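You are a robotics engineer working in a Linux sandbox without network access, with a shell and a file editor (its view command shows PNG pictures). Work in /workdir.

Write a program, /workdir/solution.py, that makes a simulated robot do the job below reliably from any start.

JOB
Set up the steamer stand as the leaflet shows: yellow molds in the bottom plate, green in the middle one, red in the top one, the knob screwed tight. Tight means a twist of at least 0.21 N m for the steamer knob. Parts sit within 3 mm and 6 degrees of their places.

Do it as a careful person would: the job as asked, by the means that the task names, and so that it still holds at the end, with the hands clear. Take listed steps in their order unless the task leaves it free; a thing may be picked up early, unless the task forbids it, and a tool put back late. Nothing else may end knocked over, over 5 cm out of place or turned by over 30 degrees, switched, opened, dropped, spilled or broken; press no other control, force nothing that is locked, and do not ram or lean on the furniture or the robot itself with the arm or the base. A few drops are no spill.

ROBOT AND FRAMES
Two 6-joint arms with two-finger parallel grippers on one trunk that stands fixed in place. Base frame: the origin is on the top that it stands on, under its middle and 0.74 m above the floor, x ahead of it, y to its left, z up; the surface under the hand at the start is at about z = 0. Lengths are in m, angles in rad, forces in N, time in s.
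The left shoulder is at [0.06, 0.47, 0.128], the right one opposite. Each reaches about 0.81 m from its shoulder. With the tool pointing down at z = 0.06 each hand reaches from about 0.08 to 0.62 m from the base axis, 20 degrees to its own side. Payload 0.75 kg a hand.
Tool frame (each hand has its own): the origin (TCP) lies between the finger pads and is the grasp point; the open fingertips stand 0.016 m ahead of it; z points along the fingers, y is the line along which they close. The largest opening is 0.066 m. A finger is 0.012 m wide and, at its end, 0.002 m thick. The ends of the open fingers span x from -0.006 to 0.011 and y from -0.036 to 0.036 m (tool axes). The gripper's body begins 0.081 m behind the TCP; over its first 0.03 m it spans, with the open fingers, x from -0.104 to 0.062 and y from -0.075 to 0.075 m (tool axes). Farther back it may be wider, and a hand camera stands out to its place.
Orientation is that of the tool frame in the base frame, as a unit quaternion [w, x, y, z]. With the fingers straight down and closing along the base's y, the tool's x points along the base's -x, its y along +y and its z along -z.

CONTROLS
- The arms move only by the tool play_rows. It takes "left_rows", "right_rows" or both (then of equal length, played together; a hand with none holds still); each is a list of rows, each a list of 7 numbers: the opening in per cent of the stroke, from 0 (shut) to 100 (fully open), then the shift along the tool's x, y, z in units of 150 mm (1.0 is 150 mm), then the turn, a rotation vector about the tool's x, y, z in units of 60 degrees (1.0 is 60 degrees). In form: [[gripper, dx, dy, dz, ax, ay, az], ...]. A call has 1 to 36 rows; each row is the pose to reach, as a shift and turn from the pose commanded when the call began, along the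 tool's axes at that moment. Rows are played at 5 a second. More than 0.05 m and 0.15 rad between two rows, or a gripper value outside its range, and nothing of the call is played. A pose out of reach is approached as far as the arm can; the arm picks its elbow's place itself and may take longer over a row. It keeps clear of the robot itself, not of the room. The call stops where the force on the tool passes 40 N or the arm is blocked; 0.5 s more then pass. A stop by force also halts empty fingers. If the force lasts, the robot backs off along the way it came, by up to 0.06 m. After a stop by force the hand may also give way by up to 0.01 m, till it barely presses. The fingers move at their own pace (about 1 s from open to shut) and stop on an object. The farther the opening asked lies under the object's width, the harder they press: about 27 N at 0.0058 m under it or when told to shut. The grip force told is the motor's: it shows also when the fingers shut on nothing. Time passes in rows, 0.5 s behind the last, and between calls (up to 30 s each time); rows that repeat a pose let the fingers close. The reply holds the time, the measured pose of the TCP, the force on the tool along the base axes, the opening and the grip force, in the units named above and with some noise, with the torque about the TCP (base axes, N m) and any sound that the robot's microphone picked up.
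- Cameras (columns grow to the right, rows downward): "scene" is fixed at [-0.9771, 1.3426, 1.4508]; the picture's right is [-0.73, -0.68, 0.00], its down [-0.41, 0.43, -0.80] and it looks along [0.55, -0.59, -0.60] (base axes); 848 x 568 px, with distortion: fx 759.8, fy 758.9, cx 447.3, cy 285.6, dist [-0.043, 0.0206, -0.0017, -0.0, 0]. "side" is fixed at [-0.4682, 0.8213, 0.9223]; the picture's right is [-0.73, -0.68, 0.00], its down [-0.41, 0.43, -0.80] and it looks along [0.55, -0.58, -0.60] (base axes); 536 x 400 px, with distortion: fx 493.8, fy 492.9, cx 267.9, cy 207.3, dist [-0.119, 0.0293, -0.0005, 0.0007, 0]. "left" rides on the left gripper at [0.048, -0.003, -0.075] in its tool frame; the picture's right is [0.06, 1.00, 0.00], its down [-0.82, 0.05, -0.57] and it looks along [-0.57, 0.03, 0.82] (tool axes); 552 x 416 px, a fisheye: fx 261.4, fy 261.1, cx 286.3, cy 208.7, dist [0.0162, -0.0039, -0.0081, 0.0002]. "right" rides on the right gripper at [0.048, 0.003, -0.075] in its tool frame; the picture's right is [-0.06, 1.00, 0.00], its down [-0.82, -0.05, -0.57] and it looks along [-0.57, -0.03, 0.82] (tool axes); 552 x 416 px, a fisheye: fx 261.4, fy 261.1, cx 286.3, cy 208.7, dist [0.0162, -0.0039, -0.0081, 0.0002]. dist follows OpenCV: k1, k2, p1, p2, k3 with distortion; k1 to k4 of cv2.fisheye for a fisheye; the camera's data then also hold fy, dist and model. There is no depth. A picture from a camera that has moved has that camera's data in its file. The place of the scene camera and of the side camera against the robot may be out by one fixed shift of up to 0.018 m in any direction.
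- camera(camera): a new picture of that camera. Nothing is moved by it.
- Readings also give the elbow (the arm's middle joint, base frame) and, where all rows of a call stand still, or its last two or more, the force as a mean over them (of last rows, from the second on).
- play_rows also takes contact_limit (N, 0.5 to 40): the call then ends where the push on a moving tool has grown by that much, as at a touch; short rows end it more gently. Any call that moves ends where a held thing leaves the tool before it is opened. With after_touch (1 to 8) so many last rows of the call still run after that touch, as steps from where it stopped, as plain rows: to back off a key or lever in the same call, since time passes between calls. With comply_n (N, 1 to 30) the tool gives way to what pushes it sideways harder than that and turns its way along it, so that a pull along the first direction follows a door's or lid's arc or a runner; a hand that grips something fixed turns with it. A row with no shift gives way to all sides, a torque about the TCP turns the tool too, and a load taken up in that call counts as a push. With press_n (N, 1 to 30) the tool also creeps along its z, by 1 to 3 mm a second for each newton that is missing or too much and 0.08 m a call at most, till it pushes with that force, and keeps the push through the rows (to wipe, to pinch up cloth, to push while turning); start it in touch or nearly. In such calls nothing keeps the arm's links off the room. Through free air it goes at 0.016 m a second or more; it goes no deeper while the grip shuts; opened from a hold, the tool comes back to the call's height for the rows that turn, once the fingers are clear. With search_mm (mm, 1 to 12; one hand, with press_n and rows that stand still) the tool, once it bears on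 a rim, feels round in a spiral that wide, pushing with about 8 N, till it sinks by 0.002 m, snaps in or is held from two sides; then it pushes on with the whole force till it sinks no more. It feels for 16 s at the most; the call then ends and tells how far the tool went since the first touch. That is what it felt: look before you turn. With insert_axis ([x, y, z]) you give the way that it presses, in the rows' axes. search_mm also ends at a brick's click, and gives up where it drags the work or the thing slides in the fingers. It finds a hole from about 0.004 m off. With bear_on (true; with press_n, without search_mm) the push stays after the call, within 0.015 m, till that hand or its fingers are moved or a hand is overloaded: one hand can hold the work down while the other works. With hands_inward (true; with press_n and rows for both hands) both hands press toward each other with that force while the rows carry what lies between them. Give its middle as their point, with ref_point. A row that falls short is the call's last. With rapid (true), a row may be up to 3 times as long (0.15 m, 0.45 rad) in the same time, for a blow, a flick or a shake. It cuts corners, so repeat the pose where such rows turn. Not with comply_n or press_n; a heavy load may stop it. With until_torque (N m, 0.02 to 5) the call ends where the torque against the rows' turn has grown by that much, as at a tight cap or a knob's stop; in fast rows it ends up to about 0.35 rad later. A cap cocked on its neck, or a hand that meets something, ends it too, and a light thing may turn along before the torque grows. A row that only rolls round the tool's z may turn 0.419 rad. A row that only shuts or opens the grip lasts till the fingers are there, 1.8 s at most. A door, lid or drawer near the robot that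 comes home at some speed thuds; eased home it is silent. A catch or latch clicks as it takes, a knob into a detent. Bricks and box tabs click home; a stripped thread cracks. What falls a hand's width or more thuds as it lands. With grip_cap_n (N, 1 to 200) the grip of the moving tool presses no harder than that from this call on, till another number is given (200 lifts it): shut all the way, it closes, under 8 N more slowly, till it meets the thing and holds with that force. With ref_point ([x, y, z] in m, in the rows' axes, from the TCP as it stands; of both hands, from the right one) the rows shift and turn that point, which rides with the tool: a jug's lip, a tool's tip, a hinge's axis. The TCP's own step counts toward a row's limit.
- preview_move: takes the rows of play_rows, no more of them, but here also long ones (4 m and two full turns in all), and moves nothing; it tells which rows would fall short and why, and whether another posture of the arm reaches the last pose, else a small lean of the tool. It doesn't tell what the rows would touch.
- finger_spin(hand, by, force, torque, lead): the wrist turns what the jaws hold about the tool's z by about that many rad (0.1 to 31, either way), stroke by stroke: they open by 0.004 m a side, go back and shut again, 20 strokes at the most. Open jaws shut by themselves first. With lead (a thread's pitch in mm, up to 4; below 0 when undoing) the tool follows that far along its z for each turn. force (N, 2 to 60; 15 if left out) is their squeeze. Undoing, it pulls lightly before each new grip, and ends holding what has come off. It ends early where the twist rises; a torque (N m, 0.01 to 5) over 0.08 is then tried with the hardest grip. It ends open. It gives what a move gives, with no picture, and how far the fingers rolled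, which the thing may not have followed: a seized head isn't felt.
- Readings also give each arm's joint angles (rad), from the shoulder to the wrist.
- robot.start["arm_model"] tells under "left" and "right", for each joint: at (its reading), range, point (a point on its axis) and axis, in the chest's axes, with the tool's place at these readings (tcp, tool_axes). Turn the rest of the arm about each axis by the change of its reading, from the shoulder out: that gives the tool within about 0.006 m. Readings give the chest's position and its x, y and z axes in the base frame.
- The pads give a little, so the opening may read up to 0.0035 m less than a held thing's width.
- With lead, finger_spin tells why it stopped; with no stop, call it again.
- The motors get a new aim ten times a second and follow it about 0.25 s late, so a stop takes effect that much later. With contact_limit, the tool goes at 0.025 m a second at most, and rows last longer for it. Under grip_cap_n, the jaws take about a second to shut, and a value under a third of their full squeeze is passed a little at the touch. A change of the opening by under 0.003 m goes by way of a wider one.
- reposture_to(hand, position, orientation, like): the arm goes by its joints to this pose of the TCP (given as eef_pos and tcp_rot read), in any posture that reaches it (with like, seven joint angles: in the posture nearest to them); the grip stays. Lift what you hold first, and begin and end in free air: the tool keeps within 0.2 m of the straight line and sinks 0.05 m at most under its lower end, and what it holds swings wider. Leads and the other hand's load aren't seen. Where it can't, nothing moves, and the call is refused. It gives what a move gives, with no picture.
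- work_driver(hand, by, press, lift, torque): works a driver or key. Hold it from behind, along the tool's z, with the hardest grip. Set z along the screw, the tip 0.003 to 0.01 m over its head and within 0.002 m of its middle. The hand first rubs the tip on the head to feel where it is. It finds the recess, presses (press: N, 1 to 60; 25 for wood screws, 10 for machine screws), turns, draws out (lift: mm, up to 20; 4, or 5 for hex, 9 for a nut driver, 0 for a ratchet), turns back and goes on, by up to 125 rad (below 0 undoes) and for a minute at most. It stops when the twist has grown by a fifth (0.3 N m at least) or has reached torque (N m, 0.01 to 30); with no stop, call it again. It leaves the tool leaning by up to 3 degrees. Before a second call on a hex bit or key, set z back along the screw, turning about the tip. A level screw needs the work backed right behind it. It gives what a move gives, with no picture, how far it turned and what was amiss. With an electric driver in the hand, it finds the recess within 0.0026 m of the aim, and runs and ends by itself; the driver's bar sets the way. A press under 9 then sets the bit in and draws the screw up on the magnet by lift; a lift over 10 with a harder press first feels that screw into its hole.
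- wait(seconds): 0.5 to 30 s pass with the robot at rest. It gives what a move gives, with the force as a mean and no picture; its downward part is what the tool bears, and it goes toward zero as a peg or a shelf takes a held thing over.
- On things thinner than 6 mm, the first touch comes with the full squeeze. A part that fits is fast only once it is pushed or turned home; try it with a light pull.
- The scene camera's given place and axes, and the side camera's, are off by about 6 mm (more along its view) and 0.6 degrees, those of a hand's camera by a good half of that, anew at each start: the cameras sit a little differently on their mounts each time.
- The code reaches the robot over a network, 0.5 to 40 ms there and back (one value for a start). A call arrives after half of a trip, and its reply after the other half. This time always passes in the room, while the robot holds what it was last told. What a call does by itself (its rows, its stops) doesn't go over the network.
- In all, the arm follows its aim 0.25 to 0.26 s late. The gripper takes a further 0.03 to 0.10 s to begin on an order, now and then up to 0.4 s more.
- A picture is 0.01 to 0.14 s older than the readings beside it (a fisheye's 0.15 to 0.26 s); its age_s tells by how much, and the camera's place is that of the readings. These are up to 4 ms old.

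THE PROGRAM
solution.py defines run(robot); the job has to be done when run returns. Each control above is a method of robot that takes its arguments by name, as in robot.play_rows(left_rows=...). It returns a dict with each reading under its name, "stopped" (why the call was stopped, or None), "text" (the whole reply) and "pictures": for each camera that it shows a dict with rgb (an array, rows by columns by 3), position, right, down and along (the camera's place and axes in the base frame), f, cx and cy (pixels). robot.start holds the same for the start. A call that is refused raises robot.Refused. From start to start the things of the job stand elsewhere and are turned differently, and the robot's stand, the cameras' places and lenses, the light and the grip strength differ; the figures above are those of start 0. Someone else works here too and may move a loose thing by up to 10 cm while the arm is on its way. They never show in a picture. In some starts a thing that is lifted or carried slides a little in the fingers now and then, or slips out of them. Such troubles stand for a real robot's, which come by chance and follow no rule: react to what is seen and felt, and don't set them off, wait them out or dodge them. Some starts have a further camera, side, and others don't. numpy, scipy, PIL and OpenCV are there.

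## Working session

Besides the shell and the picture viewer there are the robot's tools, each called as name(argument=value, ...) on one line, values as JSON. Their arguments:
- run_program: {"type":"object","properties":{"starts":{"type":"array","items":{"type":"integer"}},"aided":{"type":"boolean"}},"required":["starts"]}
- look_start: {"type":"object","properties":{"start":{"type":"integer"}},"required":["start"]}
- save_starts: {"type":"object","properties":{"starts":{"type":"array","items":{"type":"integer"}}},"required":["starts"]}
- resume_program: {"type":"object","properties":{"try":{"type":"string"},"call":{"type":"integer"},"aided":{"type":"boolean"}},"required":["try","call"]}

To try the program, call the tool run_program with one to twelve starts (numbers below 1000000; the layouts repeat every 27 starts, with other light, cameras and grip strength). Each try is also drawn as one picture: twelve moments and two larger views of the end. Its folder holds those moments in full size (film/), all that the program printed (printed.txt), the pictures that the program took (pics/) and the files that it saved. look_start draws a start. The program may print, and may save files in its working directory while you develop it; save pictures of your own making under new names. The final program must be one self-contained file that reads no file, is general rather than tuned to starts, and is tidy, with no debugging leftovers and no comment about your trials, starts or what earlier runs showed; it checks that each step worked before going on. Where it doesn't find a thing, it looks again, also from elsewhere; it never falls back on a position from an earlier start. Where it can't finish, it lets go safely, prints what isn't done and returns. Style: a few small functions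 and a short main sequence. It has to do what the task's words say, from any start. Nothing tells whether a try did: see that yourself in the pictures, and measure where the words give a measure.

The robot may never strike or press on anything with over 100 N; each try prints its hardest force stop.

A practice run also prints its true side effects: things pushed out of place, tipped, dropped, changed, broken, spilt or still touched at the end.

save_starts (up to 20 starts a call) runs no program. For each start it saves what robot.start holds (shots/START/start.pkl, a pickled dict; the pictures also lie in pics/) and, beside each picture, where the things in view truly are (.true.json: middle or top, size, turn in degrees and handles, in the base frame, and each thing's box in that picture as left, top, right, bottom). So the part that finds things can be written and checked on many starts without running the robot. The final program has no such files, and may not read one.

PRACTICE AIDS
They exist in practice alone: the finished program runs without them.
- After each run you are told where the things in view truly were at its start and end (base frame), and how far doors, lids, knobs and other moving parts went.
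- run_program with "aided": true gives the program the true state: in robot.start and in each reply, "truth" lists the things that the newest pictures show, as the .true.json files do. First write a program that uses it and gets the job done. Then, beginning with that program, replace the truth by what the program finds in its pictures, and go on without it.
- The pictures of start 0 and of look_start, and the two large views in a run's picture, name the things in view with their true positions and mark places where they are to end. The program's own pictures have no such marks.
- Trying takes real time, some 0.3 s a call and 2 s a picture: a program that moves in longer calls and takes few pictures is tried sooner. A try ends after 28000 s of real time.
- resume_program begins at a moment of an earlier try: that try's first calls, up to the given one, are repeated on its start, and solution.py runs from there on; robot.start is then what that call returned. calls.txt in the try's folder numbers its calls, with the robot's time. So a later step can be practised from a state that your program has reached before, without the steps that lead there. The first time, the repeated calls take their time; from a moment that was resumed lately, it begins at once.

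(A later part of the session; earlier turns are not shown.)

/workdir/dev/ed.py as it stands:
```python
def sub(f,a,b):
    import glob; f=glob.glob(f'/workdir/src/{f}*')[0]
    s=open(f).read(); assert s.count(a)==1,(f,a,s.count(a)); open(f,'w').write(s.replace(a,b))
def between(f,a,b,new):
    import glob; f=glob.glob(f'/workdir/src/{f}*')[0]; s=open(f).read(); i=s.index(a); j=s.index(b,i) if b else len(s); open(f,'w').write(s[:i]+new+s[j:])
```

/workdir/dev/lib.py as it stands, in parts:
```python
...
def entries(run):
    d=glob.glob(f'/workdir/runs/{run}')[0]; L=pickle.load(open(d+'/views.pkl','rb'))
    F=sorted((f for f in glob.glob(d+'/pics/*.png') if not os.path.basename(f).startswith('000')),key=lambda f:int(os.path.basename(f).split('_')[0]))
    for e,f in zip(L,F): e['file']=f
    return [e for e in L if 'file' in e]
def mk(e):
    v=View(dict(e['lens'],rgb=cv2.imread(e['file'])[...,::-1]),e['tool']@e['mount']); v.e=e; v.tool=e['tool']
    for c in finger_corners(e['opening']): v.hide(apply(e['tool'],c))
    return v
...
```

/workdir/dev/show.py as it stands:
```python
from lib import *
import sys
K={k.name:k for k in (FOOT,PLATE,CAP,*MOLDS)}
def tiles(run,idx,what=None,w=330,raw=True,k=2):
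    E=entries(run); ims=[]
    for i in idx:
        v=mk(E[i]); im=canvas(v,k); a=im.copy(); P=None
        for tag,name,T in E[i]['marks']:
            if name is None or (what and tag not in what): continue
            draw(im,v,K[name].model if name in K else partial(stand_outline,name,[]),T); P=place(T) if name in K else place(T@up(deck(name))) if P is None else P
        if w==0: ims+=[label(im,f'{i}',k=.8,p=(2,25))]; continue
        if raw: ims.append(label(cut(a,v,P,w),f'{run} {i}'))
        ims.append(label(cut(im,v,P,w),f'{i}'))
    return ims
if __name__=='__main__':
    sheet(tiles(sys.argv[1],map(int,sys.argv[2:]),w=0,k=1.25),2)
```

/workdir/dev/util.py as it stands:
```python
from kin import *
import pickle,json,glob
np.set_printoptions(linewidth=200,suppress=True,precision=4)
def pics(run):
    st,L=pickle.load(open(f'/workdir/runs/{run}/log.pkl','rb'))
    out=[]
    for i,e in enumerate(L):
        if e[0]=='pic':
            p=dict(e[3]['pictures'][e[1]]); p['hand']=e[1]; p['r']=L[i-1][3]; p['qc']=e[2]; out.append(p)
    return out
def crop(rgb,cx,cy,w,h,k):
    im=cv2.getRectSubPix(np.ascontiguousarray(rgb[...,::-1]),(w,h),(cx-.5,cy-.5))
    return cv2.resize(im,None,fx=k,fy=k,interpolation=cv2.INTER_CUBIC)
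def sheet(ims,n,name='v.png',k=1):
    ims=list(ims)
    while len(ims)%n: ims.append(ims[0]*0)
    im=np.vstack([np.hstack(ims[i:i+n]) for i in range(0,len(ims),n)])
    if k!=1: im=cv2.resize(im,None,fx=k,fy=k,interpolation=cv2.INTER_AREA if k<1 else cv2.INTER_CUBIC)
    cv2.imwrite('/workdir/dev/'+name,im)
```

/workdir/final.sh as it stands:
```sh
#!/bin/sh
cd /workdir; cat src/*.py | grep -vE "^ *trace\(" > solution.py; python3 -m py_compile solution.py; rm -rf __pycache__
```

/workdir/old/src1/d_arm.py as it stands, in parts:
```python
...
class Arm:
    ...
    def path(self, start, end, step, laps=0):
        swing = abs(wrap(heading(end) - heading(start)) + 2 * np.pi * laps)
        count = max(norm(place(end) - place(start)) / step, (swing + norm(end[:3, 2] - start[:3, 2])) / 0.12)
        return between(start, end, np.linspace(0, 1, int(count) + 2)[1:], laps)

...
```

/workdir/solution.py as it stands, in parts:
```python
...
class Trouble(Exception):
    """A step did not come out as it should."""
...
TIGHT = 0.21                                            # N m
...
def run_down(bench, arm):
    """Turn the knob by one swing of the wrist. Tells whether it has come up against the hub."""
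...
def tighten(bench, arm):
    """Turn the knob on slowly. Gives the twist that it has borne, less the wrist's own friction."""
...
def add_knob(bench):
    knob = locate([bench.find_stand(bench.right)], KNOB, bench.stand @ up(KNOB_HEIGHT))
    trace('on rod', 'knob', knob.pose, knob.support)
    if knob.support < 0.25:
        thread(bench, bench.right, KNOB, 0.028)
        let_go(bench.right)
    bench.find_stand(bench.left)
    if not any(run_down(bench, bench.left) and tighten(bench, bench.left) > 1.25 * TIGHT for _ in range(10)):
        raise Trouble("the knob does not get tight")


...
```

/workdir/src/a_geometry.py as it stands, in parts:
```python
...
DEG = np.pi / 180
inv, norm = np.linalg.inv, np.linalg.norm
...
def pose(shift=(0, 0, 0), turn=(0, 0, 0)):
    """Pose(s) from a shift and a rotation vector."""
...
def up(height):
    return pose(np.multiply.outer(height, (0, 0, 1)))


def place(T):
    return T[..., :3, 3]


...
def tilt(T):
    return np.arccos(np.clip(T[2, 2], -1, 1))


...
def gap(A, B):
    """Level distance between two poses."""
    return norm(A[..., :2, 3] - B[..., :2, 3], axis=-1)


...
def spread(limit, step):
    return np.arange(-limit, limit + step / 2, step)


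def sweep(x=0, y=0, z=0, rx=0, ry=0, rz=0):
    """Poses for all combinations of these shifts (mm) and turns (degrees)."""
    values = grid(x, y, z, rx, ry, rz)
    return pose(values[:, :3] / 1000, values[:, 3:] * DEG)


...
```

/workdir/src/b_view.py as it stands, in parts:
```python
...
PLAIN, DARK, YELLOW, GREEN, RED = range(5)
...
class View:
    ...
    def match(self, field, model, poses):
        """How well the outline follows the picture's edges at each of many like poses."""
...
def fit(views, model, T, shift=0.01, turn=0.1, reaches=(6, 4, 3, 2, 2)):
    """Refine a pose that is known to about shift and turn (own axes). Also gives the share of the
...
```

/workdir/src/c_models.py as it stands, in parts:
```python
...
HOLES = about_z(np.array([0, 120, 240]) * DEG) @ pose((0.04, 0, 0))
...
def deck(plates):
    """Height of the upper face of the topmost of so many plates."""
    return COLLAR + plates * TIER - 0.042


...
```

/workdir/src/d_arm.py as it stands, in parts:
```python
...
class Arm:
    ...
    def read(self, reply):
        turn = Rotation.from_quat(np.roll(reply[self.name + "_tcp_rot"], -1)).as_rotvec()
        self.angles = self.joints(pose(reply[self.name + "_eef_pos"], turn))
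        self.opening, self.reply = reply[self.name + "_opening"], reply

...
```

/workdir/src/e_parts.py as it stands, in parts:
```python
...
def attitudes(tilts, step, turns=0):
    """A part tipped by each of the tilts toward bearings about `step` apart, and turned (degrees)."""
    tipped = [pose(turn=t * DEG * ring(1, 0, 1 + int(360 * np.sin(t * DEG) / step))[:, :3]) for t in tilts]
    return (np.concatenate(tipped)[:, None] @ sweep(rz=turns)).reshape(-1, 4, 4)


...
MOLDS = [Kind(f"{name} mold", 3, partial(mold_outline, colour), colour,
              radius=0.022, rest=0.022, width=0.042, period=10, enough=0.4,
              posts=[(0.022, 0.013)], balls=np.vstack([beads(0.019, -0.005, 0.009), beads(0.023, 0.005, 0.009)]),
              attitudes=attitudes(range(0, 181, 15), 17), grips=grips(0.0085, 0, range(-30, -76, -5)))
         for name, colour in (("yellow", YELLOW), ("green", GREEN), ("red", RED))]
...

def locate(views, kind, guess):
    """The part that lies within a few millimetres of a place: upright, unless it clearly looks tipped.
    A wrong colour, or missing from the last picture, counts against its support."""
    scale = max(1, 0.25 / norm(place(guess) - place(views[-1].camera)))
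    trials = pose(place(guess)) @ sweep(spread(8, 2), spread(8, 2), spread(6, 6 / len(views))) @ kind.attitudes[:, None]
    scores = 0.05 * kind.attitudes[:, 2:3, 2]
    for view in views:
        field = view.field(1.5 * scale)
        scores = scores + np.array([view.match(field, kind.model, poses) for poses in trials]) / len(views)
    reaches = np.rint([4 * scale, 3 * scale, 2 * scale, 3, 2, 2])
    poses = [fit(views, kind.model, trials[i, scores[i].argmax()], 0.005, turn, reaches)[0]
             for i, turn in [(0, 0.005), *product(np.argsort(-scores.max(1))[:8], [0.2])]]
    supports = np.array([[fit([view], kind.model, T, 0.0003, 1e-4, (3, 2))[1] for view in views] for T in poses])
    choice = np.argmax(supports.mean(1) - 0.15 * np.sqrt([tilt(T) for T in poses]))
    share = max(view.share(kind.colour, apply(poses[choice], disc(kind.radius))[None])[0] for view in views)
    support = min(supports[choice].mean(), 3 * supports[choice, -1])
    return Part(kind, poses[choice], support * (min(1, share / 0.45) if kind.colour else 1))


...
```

```bash
cd /workdir/dev; cat lib.py; python3 - <<'E'
from show import *
sheet(tiles('032_start342',[33,39,45,54,69,71,75,163],what=['again','seated'],w=330,k=3),4)
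E
ls *.png /tmp/*.png 2>/dev/null | head
```

```text
import glob,pickle,json,os,time
for _f in sorted(glob.glob('/workdir/src/[a-y]_*.py')): exec(compile(open(_f).read(),_f,'exec'))
from util import crop,sheet
np.set_printoptions(linewidth=200,suppress=True,precision=4)
def canvas(v,k=2,g=.8,mask=False):
    im=(255*(v.lens['rgb'][...,::-1]/255.)**g).astype(np.uint8)
    if mask: im[...,0][v.open==0]=150
    return cv2.resize(im,None,fx=k,fy=k,interpolation=cv2.INTER_CUBIC)
def draw(im,v,model,T,col=(255,0,255)):
    k=im.shape[1]/v.rgb.shape[1]
    for u in xy(v.project(apply(T,v.outline(model,T)[:,:3]))): cv2.circle(im,tuple(np.rint(((u+.5)*k-.5)*16).astype(int).tolist()),12,col,-1,cv2.LINE_AA,4)
    return im
def cut(im,v,P,w,h=None):
    k=im.shape[1]/v.rgb.shape[1]; return cv2.getRectSubPix(im,(w,h or w),tuple((xy(v.project(np.array(P)))*k).round().tolist()))
def fmt(T): return f'{(place(T)*1000).round(1)} t{(T[:2,2]/DEG).round(1)} h{heading(T)/DEG:.1f}'
def entries(run):
    d=glob.glob(f'/workdir/runs/{run}')[0]; L=pickle.load(open(d+'/views.pkl','rb'))
    F=sorted((f for f in glob.glob(d+'/pics/*.png') if not os.path.basename(f).startswith('000')),key=lambda f:int(os.path.basename(f).split('_')[0]))
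    for e,f in zip(L,F): e['file']=f
    return [e for e in L if 'file' in e]
def mk(e):
    v=View(dict(e['lens'],rgb=cv2.imread(e['file'])[...,::-1]),e['tool']@e['mount']); v.e=e; v.tool=e['tool']
    for c in finger_corners(e['opening']): v.hide(apply(e['tool'],c))
    return v
def label(im,s,p=(2,12),k=.4):
    cv2.putText(im,s,p,0,k,(0,0,0),3); cv2.putText(im,s,p,0,k,(255,255,255),1); return im
def xy(c): return np.stack([c.real,c.imag],-1)
def trace(*a): pass
CAP=KNOB
lay.png
v.png
v2.png
```

View /workdir/dev/v.png

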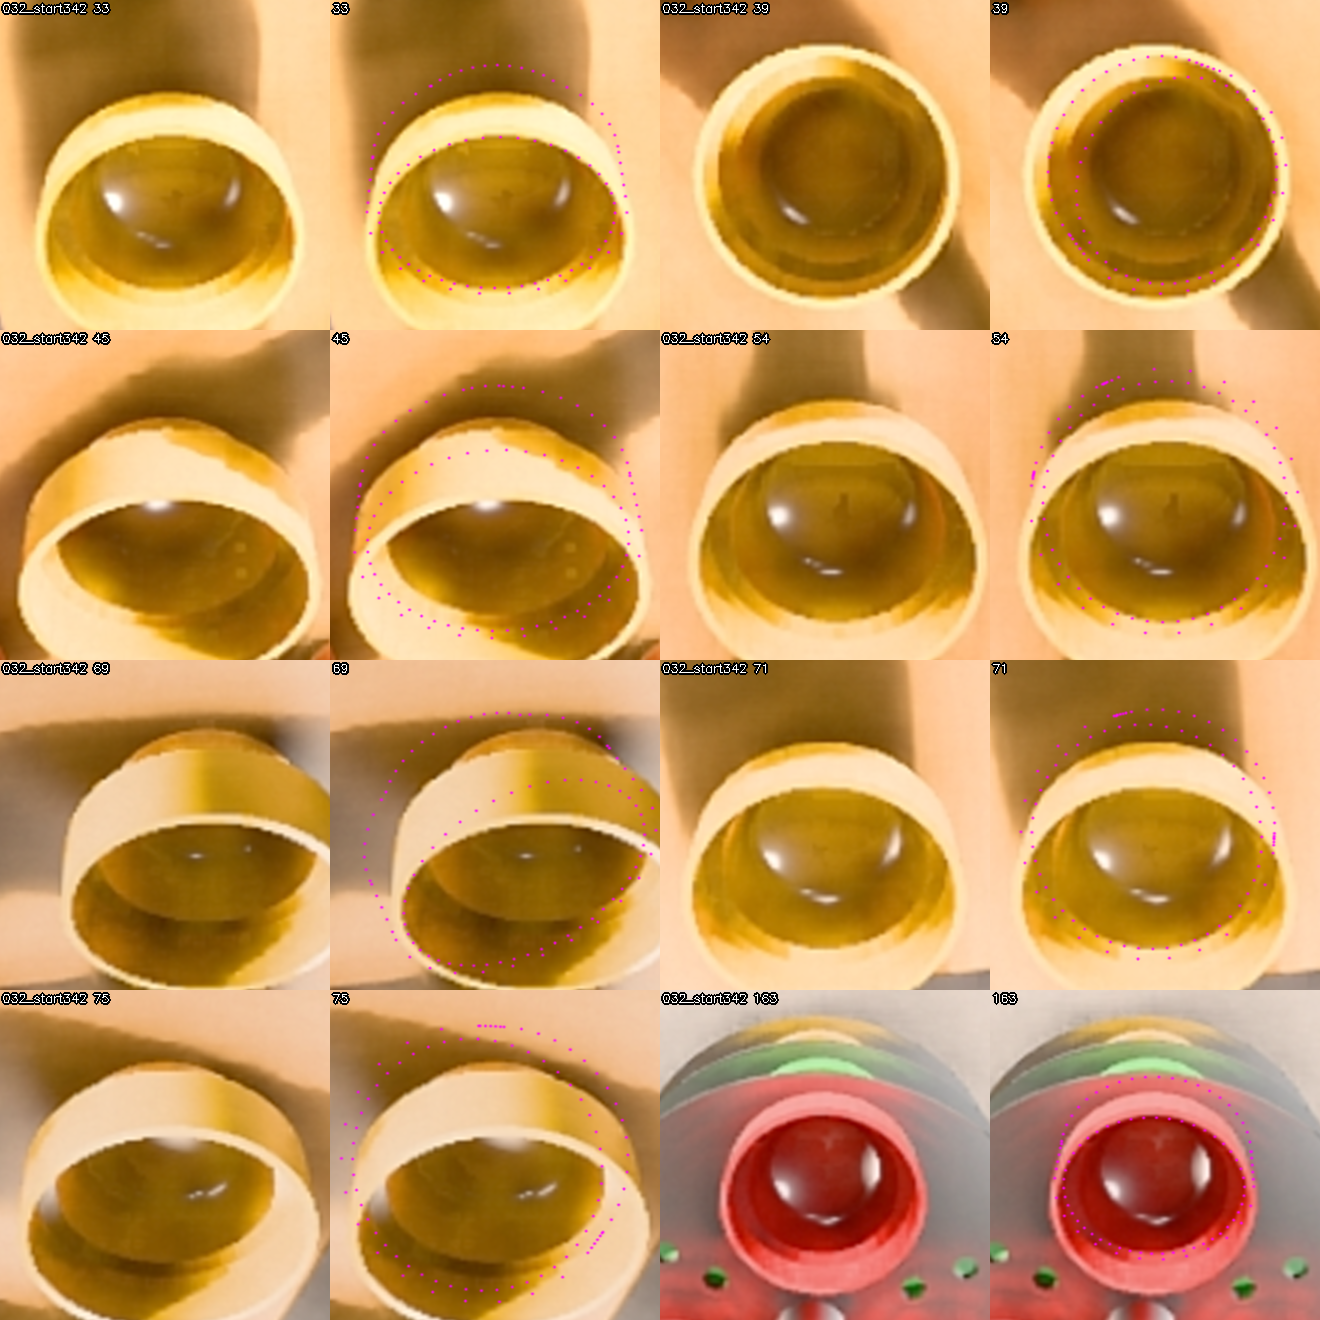

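```bash
cd /workdir/dev; nproc; free -g | head -2; ls ../runs | cut -d_ -f1 | uniq -c | tail -12; grep -l "locate" t*.py; python3 - <<'E'
from lib import *
E=entries('032_start342'); e=E[33]; print(e['tag'],[ (m[0],m[1]) for m in e['marks']]); print([t for t in e['truth'] if 'batter' in t['name']][:2])
E
```

```text
2
               total        used        free      shared  buff/cache   available
Mem:               3           0           3           0           0           3
      1 019
      8 020
      8 021
      8 022
      1 023
      8 024
      8 025
     12 026
     12 027
     12 028
     12 031
     12 032
t11.py
t15.py
t18.py
t28.py
t8.py
peer [('again', 'yellow mold'), ('seen', 'yellow mold')]
[{'name': 'batter mold', 'centre': [0.177, -0.125, 0.024], 'size': [0.044, 0.042, 0.027], 'yaw': -90.0, 'tilt': 0, 'foot_top_z': [0.01, 0.037]}, {'name': 'batter mold', 'centre': [0.246, -0.26, 0.024], 'size': [0.044, 0.042, 0.027], 'yaw': -90.0, 'tilt': 0, 'foot_top_z': [0.01, 0.037]}]
```

```bash
cd /workdir/dev; cat > t62.py <<'E'
from lib import *
C=[]
for d in sorted(glob.glob('../runs/02[678]_*')+glob.glob('../runs/03[12]_*')):
    if not os.path.exists(d+'/views.pkl'): continue
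    run=os.path.basename(d); E=entries(run); seen=[]
    for i,e in enumerate(E):
        stand=None
        for tag,name,T in e['marks']:
            if tag=='stand': stand=T@up(deck(name))@HOLES
            if tag=='seen': seen.append((name,T))
            if tag in('again','seated') and 'mold' in name and e['truth']:
                M=[t for t in e['truth'] if 'batter' in t['name']]
                if not M: continue
                if tag=='again':
                    near=[S for n,S in seen if n==name and gap(S,T)<.02]
                    if not near: continue
                    g=near[-1]
                else: g=stand[gap(stand,T).argmin()]
                t=min(M,key=lambda t:norm(t['centre']-place(g)))
                if norm(t['centre']-place(g))>.018: continue
                C.append(dict(run=run,i=i,tag=tag,name=name,guess=g,T=T,c=np.array(t['centre']),tilt=t['tilt'],E=[{k:v for k,v in x.items() if k not in('truth','marks')} for x in E[i-1:i+1]]))
def bad(c,T): return abs(T[2,3]-c['c'][2])>.0045 or abs(tilt(T)/DEG-c['tilt'])>9
for c in C: c['bad']=bad(c,c['T'])
import collections
print(sorted(collections.Counter((c['tag'],c['name'],c['tilt']>5,bool(c['bad'])) for c in C).items()))
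print(collections.Counter(c['run'] for c in C if c['bad']).most_common(12))
pickle.dump(C,open('cases62.pkl','wb'))
E
time python3 t62.py
```

```text
Traceback (most recent call last):
  File "/workdir/dev/t62.py", line 18, in <module>
    else: g=stand[gap(stand,T).argmin()]
                  ~~~^^^^^^^^^
  File "/workdir/src/a_geometry.py", line 74, in gap
    return norm(A[..., :2, 3] - B[..., :2, 3], axis=-1)
                ~^^^^^^^^^^^^
TypeError: 'NoneType' object is not subscriptable

real	0m0.716s
user	0m0.646s
sys	0m0.096s
```

```bash
cd /workdir/dev; sed -i "s/else: g=stand\[gap(stand,T).argmin()\]/elif stand is None: continue\n                else: g=stand[gap(stand,T).argmin()]/" t62.py; time python3 t62.py
```

```text
[(('again', 'green mold', False, False), 284), (('again', 'green mold', False, True), 2), (('again', 'green mold', True, False), 11), (('again', 'red mold', False, False), 230), (('again', 'red mold', False, True), 7), (('again', 'red mold', True, False), 8), (('again', 'yellow mold', False, False), 252), (('again', 'yellow mold', False, True), 23), (('again', 'yellow mold', True, False), 29), (('again', 'yellow mold', True, True), 5), (('seated', 'green mold', False, False), 134), (('seated', 'green mold', False, True), 1), (('seated', 'red mold', False, False), 133), (('seated', 'red mold', False, True), 3), (('seated', 'yellow mold', False, False), 125), (('seated', 'yellow mold', False, True), 14), (('seated', 'yellow mold', True, False), 2)]
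[('032_start342', 19), ('027_start149', 5), ('027_start159', 5), ('031_start198', 4), ('032_start325', 4), ('031_start166', 3), ('028_start175', 2), ('031_start209', 2), ('026_start108', 1), ('026_start126', 1), ('028_start147', 1), ('028_start170', 1)]
real	0m2.756s
user	0m2.421s
sys	0m0.216s
```

```bash
cd /workdir/dev; cat > t63.py <<'E'
import os; os.environ['OMP_NUM_THREADS']=os.environ['OPENBLAS_NUM_THREADS']='1'
from lib import *
import sys,collections
from multiprocessing import Pool
cv2.setNumThreads(1)
K={k.name:k for k in MOLDS}
def bad(c,T): return abs(T[2,3]-c['c'][2])>.0045 or abs(tilt(T)/DEG-c['tilt'])>9
def cands(views,kind,guess,model):
    scale = max(1, 0.25 / norm(place(guess) - place(views[-1].camera)))
    trials = pose(place(guess)) @ sweep(spread(8, 2), spread(8, 2), spread(6, 6 / len(views))) @ kind.attitudes[:, None]
    scores = 0.05 * kind.attitudes[:, 2:3, 2]
    for view in views:
        field = view.field(1.5 * scale)
        scores = scores + np.array([view.match(field, model, poses) for poses in trials]) / len(views)
    reaches = np.rint([4 * scale, 3 * scale, 2 * scale, 3, 2, 2])
    st=[(trials[i, scores[i].argmax()],turn) for i, turn in [(0, 0.005), *product(np.argsort(-scores.max(1))[:8], [0.2])]]
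    return st,reaches
def one(c):
    views=[mk(e) for e in c['E']]; kind=K[c['name']]; blind=partial(mold_outline,PLAIN); out={}
    for key,m in (('c',kind.model),('b',blind)):
        st,re=cands(views,kind,c['guess'],m)
        for key2,m2 in (('c',kind.model),('b',blind)):
            if key+key2=='bc': continue
            P=[fit(views,m2,T,.005,turn,re)[0] for T,turn in st]
            S=np.array([[fit([view], kind.model, T, 0.0003, 1e-4, (3, 2))[1] for view in views] for T in P])
            out[key+key2]=(P,S)
    return out
if __name__=='__main__':
    C=pickle.load(open('cases62.pkl','rb')); rs=np.random.RandomState(0)
    C=[c for c in C if c['bad'] or c['tilt']>5 or rs.rand()<.1]
    print(len(C))
    with Pool(2) as p: R=p.map(one,C,4)
    pickle.dump((C,R),open('res63.pkl','wb'))
E
time python3 t63.py
```

```text
221
Still running in the background as job /tmp/bash_jobs.1000/4df1401c351d (pid 13202).
```

```bash
cd /workdir/dev; cat > t64.py <<'E'
from lib import *
import collections
C,R=pickle.load(open('res63.pkl','rb'))
def bad(c,T): return abs(T[2,3]-c['c'][2])>.0045 or abs(tilt(T)/DEG-c['tilt'])>9
def ev(sel,pen=.15,show=False):
    n=collections.Counter(); o=[]
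    for c,r in zip(C,R):
        P=[r[k][0][i] for k,ix in sel for i in ix]; S=np.array([r[k][1][i] for k,ix in sel for i in ix])
        j=np.argmax(S.mean(1)-pen*np.sqrt([tilt(T) for T in P]))
        if bad(c,P[j]):
            n[c['tag'],c['tilt']>5]+=1
            ok=[i for i in range(len(P)) if not bad(c,P[i])]
            o.append((c['run'],c['i'],c['tag'],c['name'][:3],c['tilt'],'was',bool(c['bad']),'dz',round(1000*(P[j][2,3]-c['c'][2])),'t',round(tilt(P[j])/DEG),'gz',round(1000*(c['guess'][2,3]-c['c'][2])),S[j].round(2),S[ok][S[ok].mean(1).argmax()].round(2) if ok else None))
    print(sel,pen,sum(n.values()),dict(n))
    if show: [print('   ',*x) for x in o]
A=range(9)
ev([('cc',A)]);ev([('bb',A)]);ev([('cb',A)]);ev([('cc',A),('bb',[0])]);ev([('cc',A),('cb',[0])]);ev([('cc',A),('cb',A)]);ev([('cc',range(5)),('bb',range(5))]);ev([('cc',A),('bb',A)],show=True);ev([('cc',A),('bb',A),('cb',A)])
E
python3 t64.py
```

```text
[('cc', range(0, 9))] 0.15 53 {('again', False): 33, ('seated', False): 16, ('again', True): 3, ('seated', True): 1}
[('bb', range(0, 9))] 0.15 27 {('again', True): 3, ('again', False): 14, ('seated', False): 10}
[('cb', range(0, 9))] 0.15 46 {('again', True): 3, ('again', False): 27, ('seated', False): 15, ('seated', True): 1}
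[('cc', range(0, 9)), ('bb', [0])] 0.15 31 {('seated', False): 10, ('again', False): 17, ('again', True): 3, ('seated', True): 1}
[('cc', range(0, 9)), ('cb', [0])] 0.15 51 {('again', False): 31, ('seated', False): 16, ('again', True): 3, ('seated', True): 1}
[('cc', range(0, 9)), ('cb', range(0, 9))] 0.15 45 {('again', False): 26, ('seated', False): 16, ('again', True): 2, ('seated', True): 1}
[('cc', range(0, 5)), ('bb', range(0, 5))] 0.15 28 {('again', False): 15, ('seated', False): 10, ('again', True): 3}
[('cc', range(0, 9)), ('bb', range(0, 9))] 0.15 29 {('again', True): 3, ('again', False): 16, ('seated', False): 10}
    026_start108 53 again yel 21 was True dz -10 t 14 gz -5 [0.63 0.46] [0.5  0.59]
    026_start126 76 again gre 0 was True dz 2 t 9 gz -8 [0.77 0.31] [0.7  0.33]
    027_start149 32 again yel 0 was True dz 2 t 9 gz -7 [0.85 0.35] [0.72 0.41]
    027_start149 36 seated yel 0 was True dz -6 t 19 gz -2 [0.4  0.56] None
    027_start149 60 seated yel 0 was True dz -6 t 14 gz -1 [0.12 0.79] None
    027_start149 100 again red 0 was True dz -2 t 11 gz -2 [0.74 0.37] [0.22 0.68]
    027_start149 110 again red 0 was True dz -1 t 16 gz -5 [0.78 0.3 ] [0.19 0.67]
    027_start159 34 again yel 0 was True dz -3 t 10 gz -8 [0.88 0.39] [0.88 0.35]
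    027_start159 50 again yel 59 was True dz -7 t 64 gz -2 [0.66 0.64] [0.66 0.6 ]
    027_start159 54 again yel 59 was True dz -7 t 64 gz -2 [0.7  0.64] [0.71 0.58]
    028_start147 57 again yel 0 was True dz 2 t 10 gz 1 [0.91 0.4 ] [0.86 0.4 ]
    028_start170 55 seated yel 0 was True dz -6 t 15 gz -3 [0.29 0.82] [0.73 0.23]
    028_start174 53 again yel 0 was True dz -1 t 11 gz -9 [0.98 0.33] [0.19 0.69]
    028_start175 45 seated yel 0 was True dz -6 t 2 gz -6 [0.56 0.39] [0.37 0.44]
    028_start175 105 seated red 0 was True dz -5 t 0 gz -5 [0.67 0.35] None
    031_start166 54 seated yel 0 was True dz -5 t 0 gz -5 [0.72 0.81] None
    031_start166 62 seated yel 0 was True dz -5 t 0 gz -5 [0.79 0.67] [0.66 0.66]
    031_start166 98 seated gre 0 was True dz -5 t 2 gz -5 [0.72 0.62] [0.72 0.62]
    031_start189 40 again yel 0 was True dz 0 t 10 gz -5 [0.76 0.42] [0.63 0.26]
    031_start191 50 seated yel 0 was False dz -5 t 8 gz -3 [0.32 0.78] [0.76 0.22]
    031_start199 44 again yel 0 was False dz 1 t 11 gz 1 [0.35 0.8 ] [0.22 0.86]
    031_start199 110 again red 0 was True dz -1 t 14 gz -14 [0.76 0.22] [0.7  0.13]
    032_start325 49 again yel 0 was True dz -7 t 22 gz -14 [0.53 0.27] None
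    032_start325 82 again gre 0 was True dz 1 t 13 gz -11 [0.66 0.62] [0.51 0.58]
    032_start337 65 seated yel 0 was True dz -6 t 6 gz -4 [0.45 0.83] [0.49 0.65]
    032_start342 39 again yel 0 was True dz -13 t 27 gz -2 [0.62 0.57] None
    032_start342 54 again yel 0 was True dz -15 t 20 gz -14 [0.64 0.25] None
    032_start342 77 again yel 0 was True dz -13 t 11 gz -9 [0.62 0.67] None
    032_start342 145 again red 0 was True dz -4 t 9 gz -9 [0.41 0.6 ] [0.39 0.44]
[('cc', range(0, 9)), ('bb', range(0, 9)), ('cb', range(0, 9))] 0.15 27 {('again', True): 3, ('again', False): 14, ('seated', False): 10}
```

```bash
cd /workdir/dev; sed -e 's/>.0045 or abs(tilt(T)\/DEG-c\[.tilt.\])>9/>.0075 or abs(tilt(T)\/DEG-c["tilt"])>14/' -e '$d' t64.py > t65.py; cat >> t65.py <<'E'
ev([('cc',A)],show=True);ev([('bb',A)],show=True);ev([('cc',A),('bb',[0])]);ev([('cc',range(5)),('bb',range(5))],show=True);ev([('cc',A),('bb',A)])
for p in (.2,.25,.3): ev([('cc',range(6)),('bb',range(6))],p)
E
python3 t65.py
```

```text
[('cc', range(0, 9))] 0.15 23 {('seated', False): 4, ('again', False): 19}
    027_start149 36 seated yel 0 was True dz -6 t 19 gz -2 [0.4  0.56] None
    027_start149 110 again red 0 was True dz -1 t 16 gz -5 [0.78 0.29] [0.36 0.47]
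    028_start170 55 seated yel 0 was True dz -6 t 15 gz -3 [0.29 0.82] [0.7  0.23]
    031_start198 65 again yel 0 was True dz -9 t 20 gz -9 [0.67 0.27] None
    031_start198 67 again yel 0 was True dz -11 t 9 gz -9 [0.51 0.47] [0.41 0.53]
    031_start209 32 again yel 0 was True dz -3 t 16 gz -9 [0.62 0.39] [0.5  0.37]
    032_start325 33 again yel 0 was True dz -5 t 20 gz -6 [0.68 0.12] [0.28 0.3 ]
    032_start325 49 again yel 0 was True dz -16 t 0 gz -14 [0.36 0.14] [0.41 0.12]
    032_start330 47 again yel 0 was True dz -11 t 0 gz -14 [0.53 0.16] None
    032_start342 33 again yel 0 was True dz -6 t 20 gz 0 [0.46 0.39] None
    032_start342 39 again yel 0 was True dz -13 t 27 gz -2 [0.62 0.57] None
    032_start342 41 again yel 0 was True dz -11 t 10 gz -13 [0.66 0.45] [0.36 0.66]
    032_start342 45 again yel 0 was True dz -10 t 0 gz 1 [0.38 0.2 ] None
    032_start342 54 again yel 0 was True dz -15 t 20 gz -14 [0.64 0.25] None
    032_start342 69 again yel 0 was True dz -5 t 23 gz -6 [0.48 0.24] [0.38 0.14]
    032_start342 71 again yel 0 was True dz -17 t 18 gz -5 [0.69 0.25] None
    032_start342 75 again yel 0 was True dz -9 t 35 gz -2 [0.62 0.21] None
    032_start342 77 again yel 0 was True dz -13 t 12 gz -9 [0.54 0.7 ] None
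    032_start342 147 again red 0 was True dz -13 t 16 gz -4 [0.4  0.34] None
    032_start342 149 again red 0 was True dz -17 t 0 gz -13 [0.22 0.34] [0.4  0.28]
    032_start342 163 seated red 0 was True dz -5 t 16 gz -1 [0.36 0.51] None
    032_start342 170 again red 0 was True dz -6 t 16 gz 1 [0.56 0.34] None
    032_start342 174 seated red 0 was True dz -5 t 17 gz -1 [0.26 0.52] None
[('bb', range(0, 9))] 0.15 7 {('again', True): 1, ('seated', False): 1, ('again', False): 5}
    026_start108 53 again yel 21 was True dz -10 t 14 gz -5 [0.63 0.46] None
    027_start149 60 seated yel 0 was True dz -6 t 14 gz -1 [0.17 0.7 ] [0.17 0.42]
    027_start149 110 again red 0 was True dz -1 t 16 gz -5 [0.78 0.3 ] [0.19 0.67]
    032_start325 49 again yel 0 was True dz -7 t 22 gz -14 [0.53 0.27] None
    032_start342 39 again yel 0 was True dz -14 t 20 gz -2 [0.58 0.58] None
    032_start342 54 again yel 0 was True dz -15 t 31 gz -14 [0.6  0.25] None
    032_start342 77 again yel 0 was True dz -13 t 11 gz -9 [0.62 0.67] [0.54 0.58]
[('cc', range(0, 9)), ('bb', [0])] 0.15 10 {('seated', False): 2, ('again', False): 6, ('again', True): 1, ('seated', True): 1}
[('cc', range(0, 5)), ('bb', range(0, 5))] 0.15 6 {('seated', False): 2, ('again', False): 4}
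    027_start149 36 seated yel 0 was True dz -11 t 13 gz -2 [0.34 0.57] [0.39 0.51]
    028_start170 55 seated yel 0 was True dz -6 t 15 gz -3 [0.29 0.82] [0.28 0.82]
    032_start325 49 again yel 0 was True dz -8 t 32 gz -14 [0.39 0.35] None
    032_start342 39 again yel 0 was True dz -13 t 27 gz -2 [0.62 0.57] None
    032_start342 54 again yel 0 was True dz -15 t 18 gz -14 [0.62 0.2 ] None
    032_start342 77 again yel 0 was True dz -13 t 11 gz -9 [0.62 0.67] [0.54 0.58]
[('cc', range(0, 9)), ('bb', range(0, 9))] 0.15 8 {('again', True): 1, ('seated', False): 2, ('again', False): 5}
[('cc', range(0, 6)), ('bb', range(0, 6))] 0.2 7 {('again', True): 1, ('seated', False): 1, ('again', False): 4, ('seated', True): 1}
[('cc', range(0, 6)), ('bb', range(0, 6))] 0.25 8 {('again', True): 2, ('seated', False): 1, ('again', False): 4, ('seated', True): 1}
[('cc', range(0, 6)), ('bb', range(0, 6))] 0.3 9 {('again', True): 3, ('seated', False): 1, ('again', False): 4, ('seated', True): 1}
```

```bash
cd /workdir/dev; python3 - <<'E'
from ed import *
import re
f='/workdir/src/e_parts.py'; s=open(f).read()
a=s.index('def locate('); b=s.index('    supports = np.array([[fit([view]')
s=s[:a]+'''def likely_poses(views, model, trials, count):
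    """Fits from the best trial of the first attitude, which is upright, and of so many of the likeliest."""
    scale = max(1, 0.25 / norm(place(trials[0]).mean(0) - place(views[-1].camera)))
    scores = 0.05 * trials[..., 2, 2]
    for view in views:
        field = view.field(1.5 * scale)
        scores = scores + np.array([view.match(field, model, poses) for poses in trials]) / len(views)
    reaches = np.rint([4 * scale, 3 * scale, 2 * scale, 3, 2, 2])
    return [fit(views, model, trials[i, scores[i].argmax()], 0.005, turn, reaches)[0]
            for i, turn in [(0, 0.005), *product(np.argsort(-scores.max(1))[:count], [0.2])]]


def locate(views, kind, guess):
    """The part that lies within a few millimetres of a place: upright, unless it clearly looks tipped.
    A wrong colour, or missing from the last picture, counts against its support."""
    models, heights = [kind.model], spread(6, 6 / len(views))
    if kind.colour > DARK and len(views) > 1:           # from close by, glare can wash a mold's colour out
        models, heights = [kind.model, partial(mold_outline, PLAIN)], range(-6, 13, 3)
    trials = pose(place(guess)) @ sweep(spread(8, 2), spread(8, 2), heights) @ kind.attitudes[:, None]
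    poses = [T for model in models for T in likely_poses(views, model, trials, 8 // len(models))]
'''+s[b:]
open(f,'w').write(s)
E
cat > t66.py <<'E'
import os; os.environ['OMP_NUM_THREADS']=os.environ['OPENBLAS_NUM_THREADS']='1'
from lib import *
import sys,collections
from multiprocessing import Pool
cv2.setNumThreads(1)
K={k.name:k for k in MOLDS}
def one(c):
    p=locate([mk(e) for e in c['E']],K[c['name']],c['guess']); return p.pose,p.support
if __name__=='__main__':
    C=pickle.load(open('cases62.pkl','rb')); rs=np.random.RandomState(1)
    C=[c for c in C if c['bad'] or c['tilt']>5 or rs.rand()<.25]
    print(len(C))
    with Pool(2) as p: R=p.map(one,C,4)
    pickle.dump((C,R),open('res66.pkl','wb'))
    for c,(T,s) in zip(C,R):
        e=lambda T:(round(1000*(T[2,3]-c['c'][2])),round(tilt(T)/DEG-c['tilt']))
        if abs(e(T)[0])>5 or abs(e(T)[1])>10 or s<.36: print(c['run'],c['i'],c['tag'],c['name'][:3],c['tilt'],'was',e(c['T']),'now',e(T),round(s,2),'NEW' if not c['bad'] else '')
E
time python3 t66.py
```

```text
396
Still running in the background as job /tmp/bash_jobs.1000/9f8c6c452372 (pid 13266).
```

```bash
cat /tmp/bash_jobs.1000/9f8c6c452372/stdout /tmp/bash_jobs.1000/9f8c6c452372/stderr
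```

```text
396
027_start149 36 seated yel 0 was (-11, 11) now (-11, 13) 0.46 
027_start149 60 seated yel 0 was (-6, 14) now (-6, 14) 0.46 
027_start149 100 again red 0 was (-2, 11) now (-2, 11) 0.56 
027_start159 50 again yel 59 was (-7, 5) now (-7, 5) 0.65 
027_start159 54 again yel 59 was (-7, 5) now (-7, 5) 0.68 
027_start159 58 again yel 59 was (-6, 5) now (-6, 5) 0.68 
028_start170 55 seated yel 0 was (-6, 15) now (-6, 15) 0.55 
028_start174 53 again yel 0 was (-1, 11) now (-1, 11) 0.65 
028_start175 45 seated yel 0 was (-6, 2) now (-6, 2) 0.46 
031_start199 124 seated red 0 was (-1, 0) now (-6, 0) 0.46 NEW
032_start325 49 again yel 0 was (-16, 0) now (-2, 14) 0.42 
032_start325 82 again gre 0 was (1, 13) now (1, 12) 0.62 
032_start337 65 seated yel 0 was (-6, 6) now (-6, 6) 0.64 
032_start339 58 seated yel 39 was (-4, -3) now (-1, -39) 0.38 NEW
032_start342 39 again yel 0 was (-13, 27) now (-14, 23) 0.59 
032_start342 54 again yel 0 was (-15, 20) now (-15, 18) 0.41 
032_start342 77 again yel 0 was (-13, 12) now (-13, 11) 0.64 

real	16m23.657s
user	30m34.696s
sys	0m27.670s
```

```bash
cd /workdir; ./final.sh; cp -r src old/src_033; cp solution.py old/final_033.py; wc -l solution.py; awk 'length>120' solution.py; grep -nE "trace|fmt|open\(|pickle|truth" solution.py; python3 -m pyflakes solution.py 2>&1 | head; sed -n '/^def likely_poses/,/^def spot/p' solution.py
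```

```text
1161 solution.py
python3.13: No module named pyflakes
def likely_poses(views, model, trials, count):
    """Fits from the best trial of the first attitude, which is upright, and of so many of the likeliest."""
    scale = max(1, 0.25 / norm(place(trials[0]).mean(0) - place(views[-1].camera)))
    scores = 0.05 * trials[..., 2, 2]
    for view in views:
        field = view.field(1.5 * scale)
        scores = scores + np.array([view.match(field, model, poses) for poses in trials]) / len(views)
    reaches = np.rint([4 * scale, 3 * scale, 2 * scale, 3, 2, 2])
    return [fit(views, model, trials[i, scores[i].argmax()], 0.005, turn, reaches)[0]
            for i, turn in [(0, 0.005), *product(np.argsort(-scores.max(1))[:count], [0.2])]]


def locate(views, kind, guess):
    """The part that lies within a few millimetres of a place: upright, unless it clearly looks tipped.
    A wrong colour, or missing from the last picture, counts against its support."""
    models, heights = [kind.model], spread(6, 6 / len(views))
    if kind.colour > DARK and len(views) > 1:           # from close by, glare can wash a mold's colour out
        models, heights = [kind.model, partial(mold_outline, PLAIN)], range(-6, 13, 3)
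    trials = pose(place(guess)) @ sweep(spread(8, 2), spread(8, 2), heights) @ kind.attitudes[:, None]
    poses = [T for model in models for T in likely_poses(views, model, trials, 8 // len(models))]
    supports = np.array([[fit([view], kind.model, T, 0.0003, 1e-4, (3, 2))[1] for view in views] for T in poses])
    choice = np.argmax(supports.mean(1) - 0.15 * np.sqrt([tilt(T) for T in poses]))
    share = max(view.share(kind.colour, apply(poses[choice], disc(kind.radius))[None])[0] for view in views)
    support = min(supports[choice].mean(), 3 * supports[choice, -1])
    return Part(kind, poses[choice], support * (min(1, share / 0.45) if kind.colour else 1))


def spot(views, kind, places):
```

```bash
cd /workdir/dev; python3 - <<'E'
from ed import *
sub('g_',"""    if not any(run_down(bench, bench.left) and tighten(bench, bench.left) > 1.25 * TIGHT for _ in range(10)):
        raise Trouble("the knob does not get tight")
""","""    for _ in range(10):
        twist = tighten(bench, bench.left) if run_down(bench, bench.left) else 0
        if twist > 1.25 * TIGHT:
            print(f"The knob is tight at {twist:.2f} N m.")
            return
    raise Trouble("the knob does not get tight")
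""")
E
cd ..; ./final.sh; rm -rf old/src_033; cp -r src old/src_033; cp solution.py old/final_033.py; tail -55 solution.py | head -30
```

```text
    """Turn the knob on slowly. Gives the twist that it has borne, less the wrist's own friction."""
    friction, torques = np.mean([arm.twist() for _ in range(5)][1:]), [0, 0, 0]
    grip_knob(bench, arm, 0.003, 17)
    while np.mean(torques[-4:]) < 1.7 * TIGHT and len(torques) < 20:
        torques.append(arm.twist() - friction)
    free_hands(bench)
    return np.convolve(torques, np.ones(4) / 4).max()


def add_knob(bench):
    knob = locate([bench.find_stand(bench.right)], KNOB, bench.stand @ up(KNOB_HEIGHT))
    if knob.support < 0.25:
        thread(bench, bench.right, KNOB, 0.028)
        let_go(bench.right)
    bench.find_stand(bench.left)
    for _ in range(10):
        twist = tighten(bench, bench.left) if run_down(bench, bench.left) else 0
        if twist > 1.25 * TIGHT:
            print(f"The knob is tight at {twist:.2f} N m.")
            return
    raise Trouble("the knob does not get tight")


def park(bench):
    for arm in bench.arms:
        bench.lookout(arm)


def attempt(bench, step):
    """Carry a step out; after trouble take stock and try again. Tells whether it was done."""
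```

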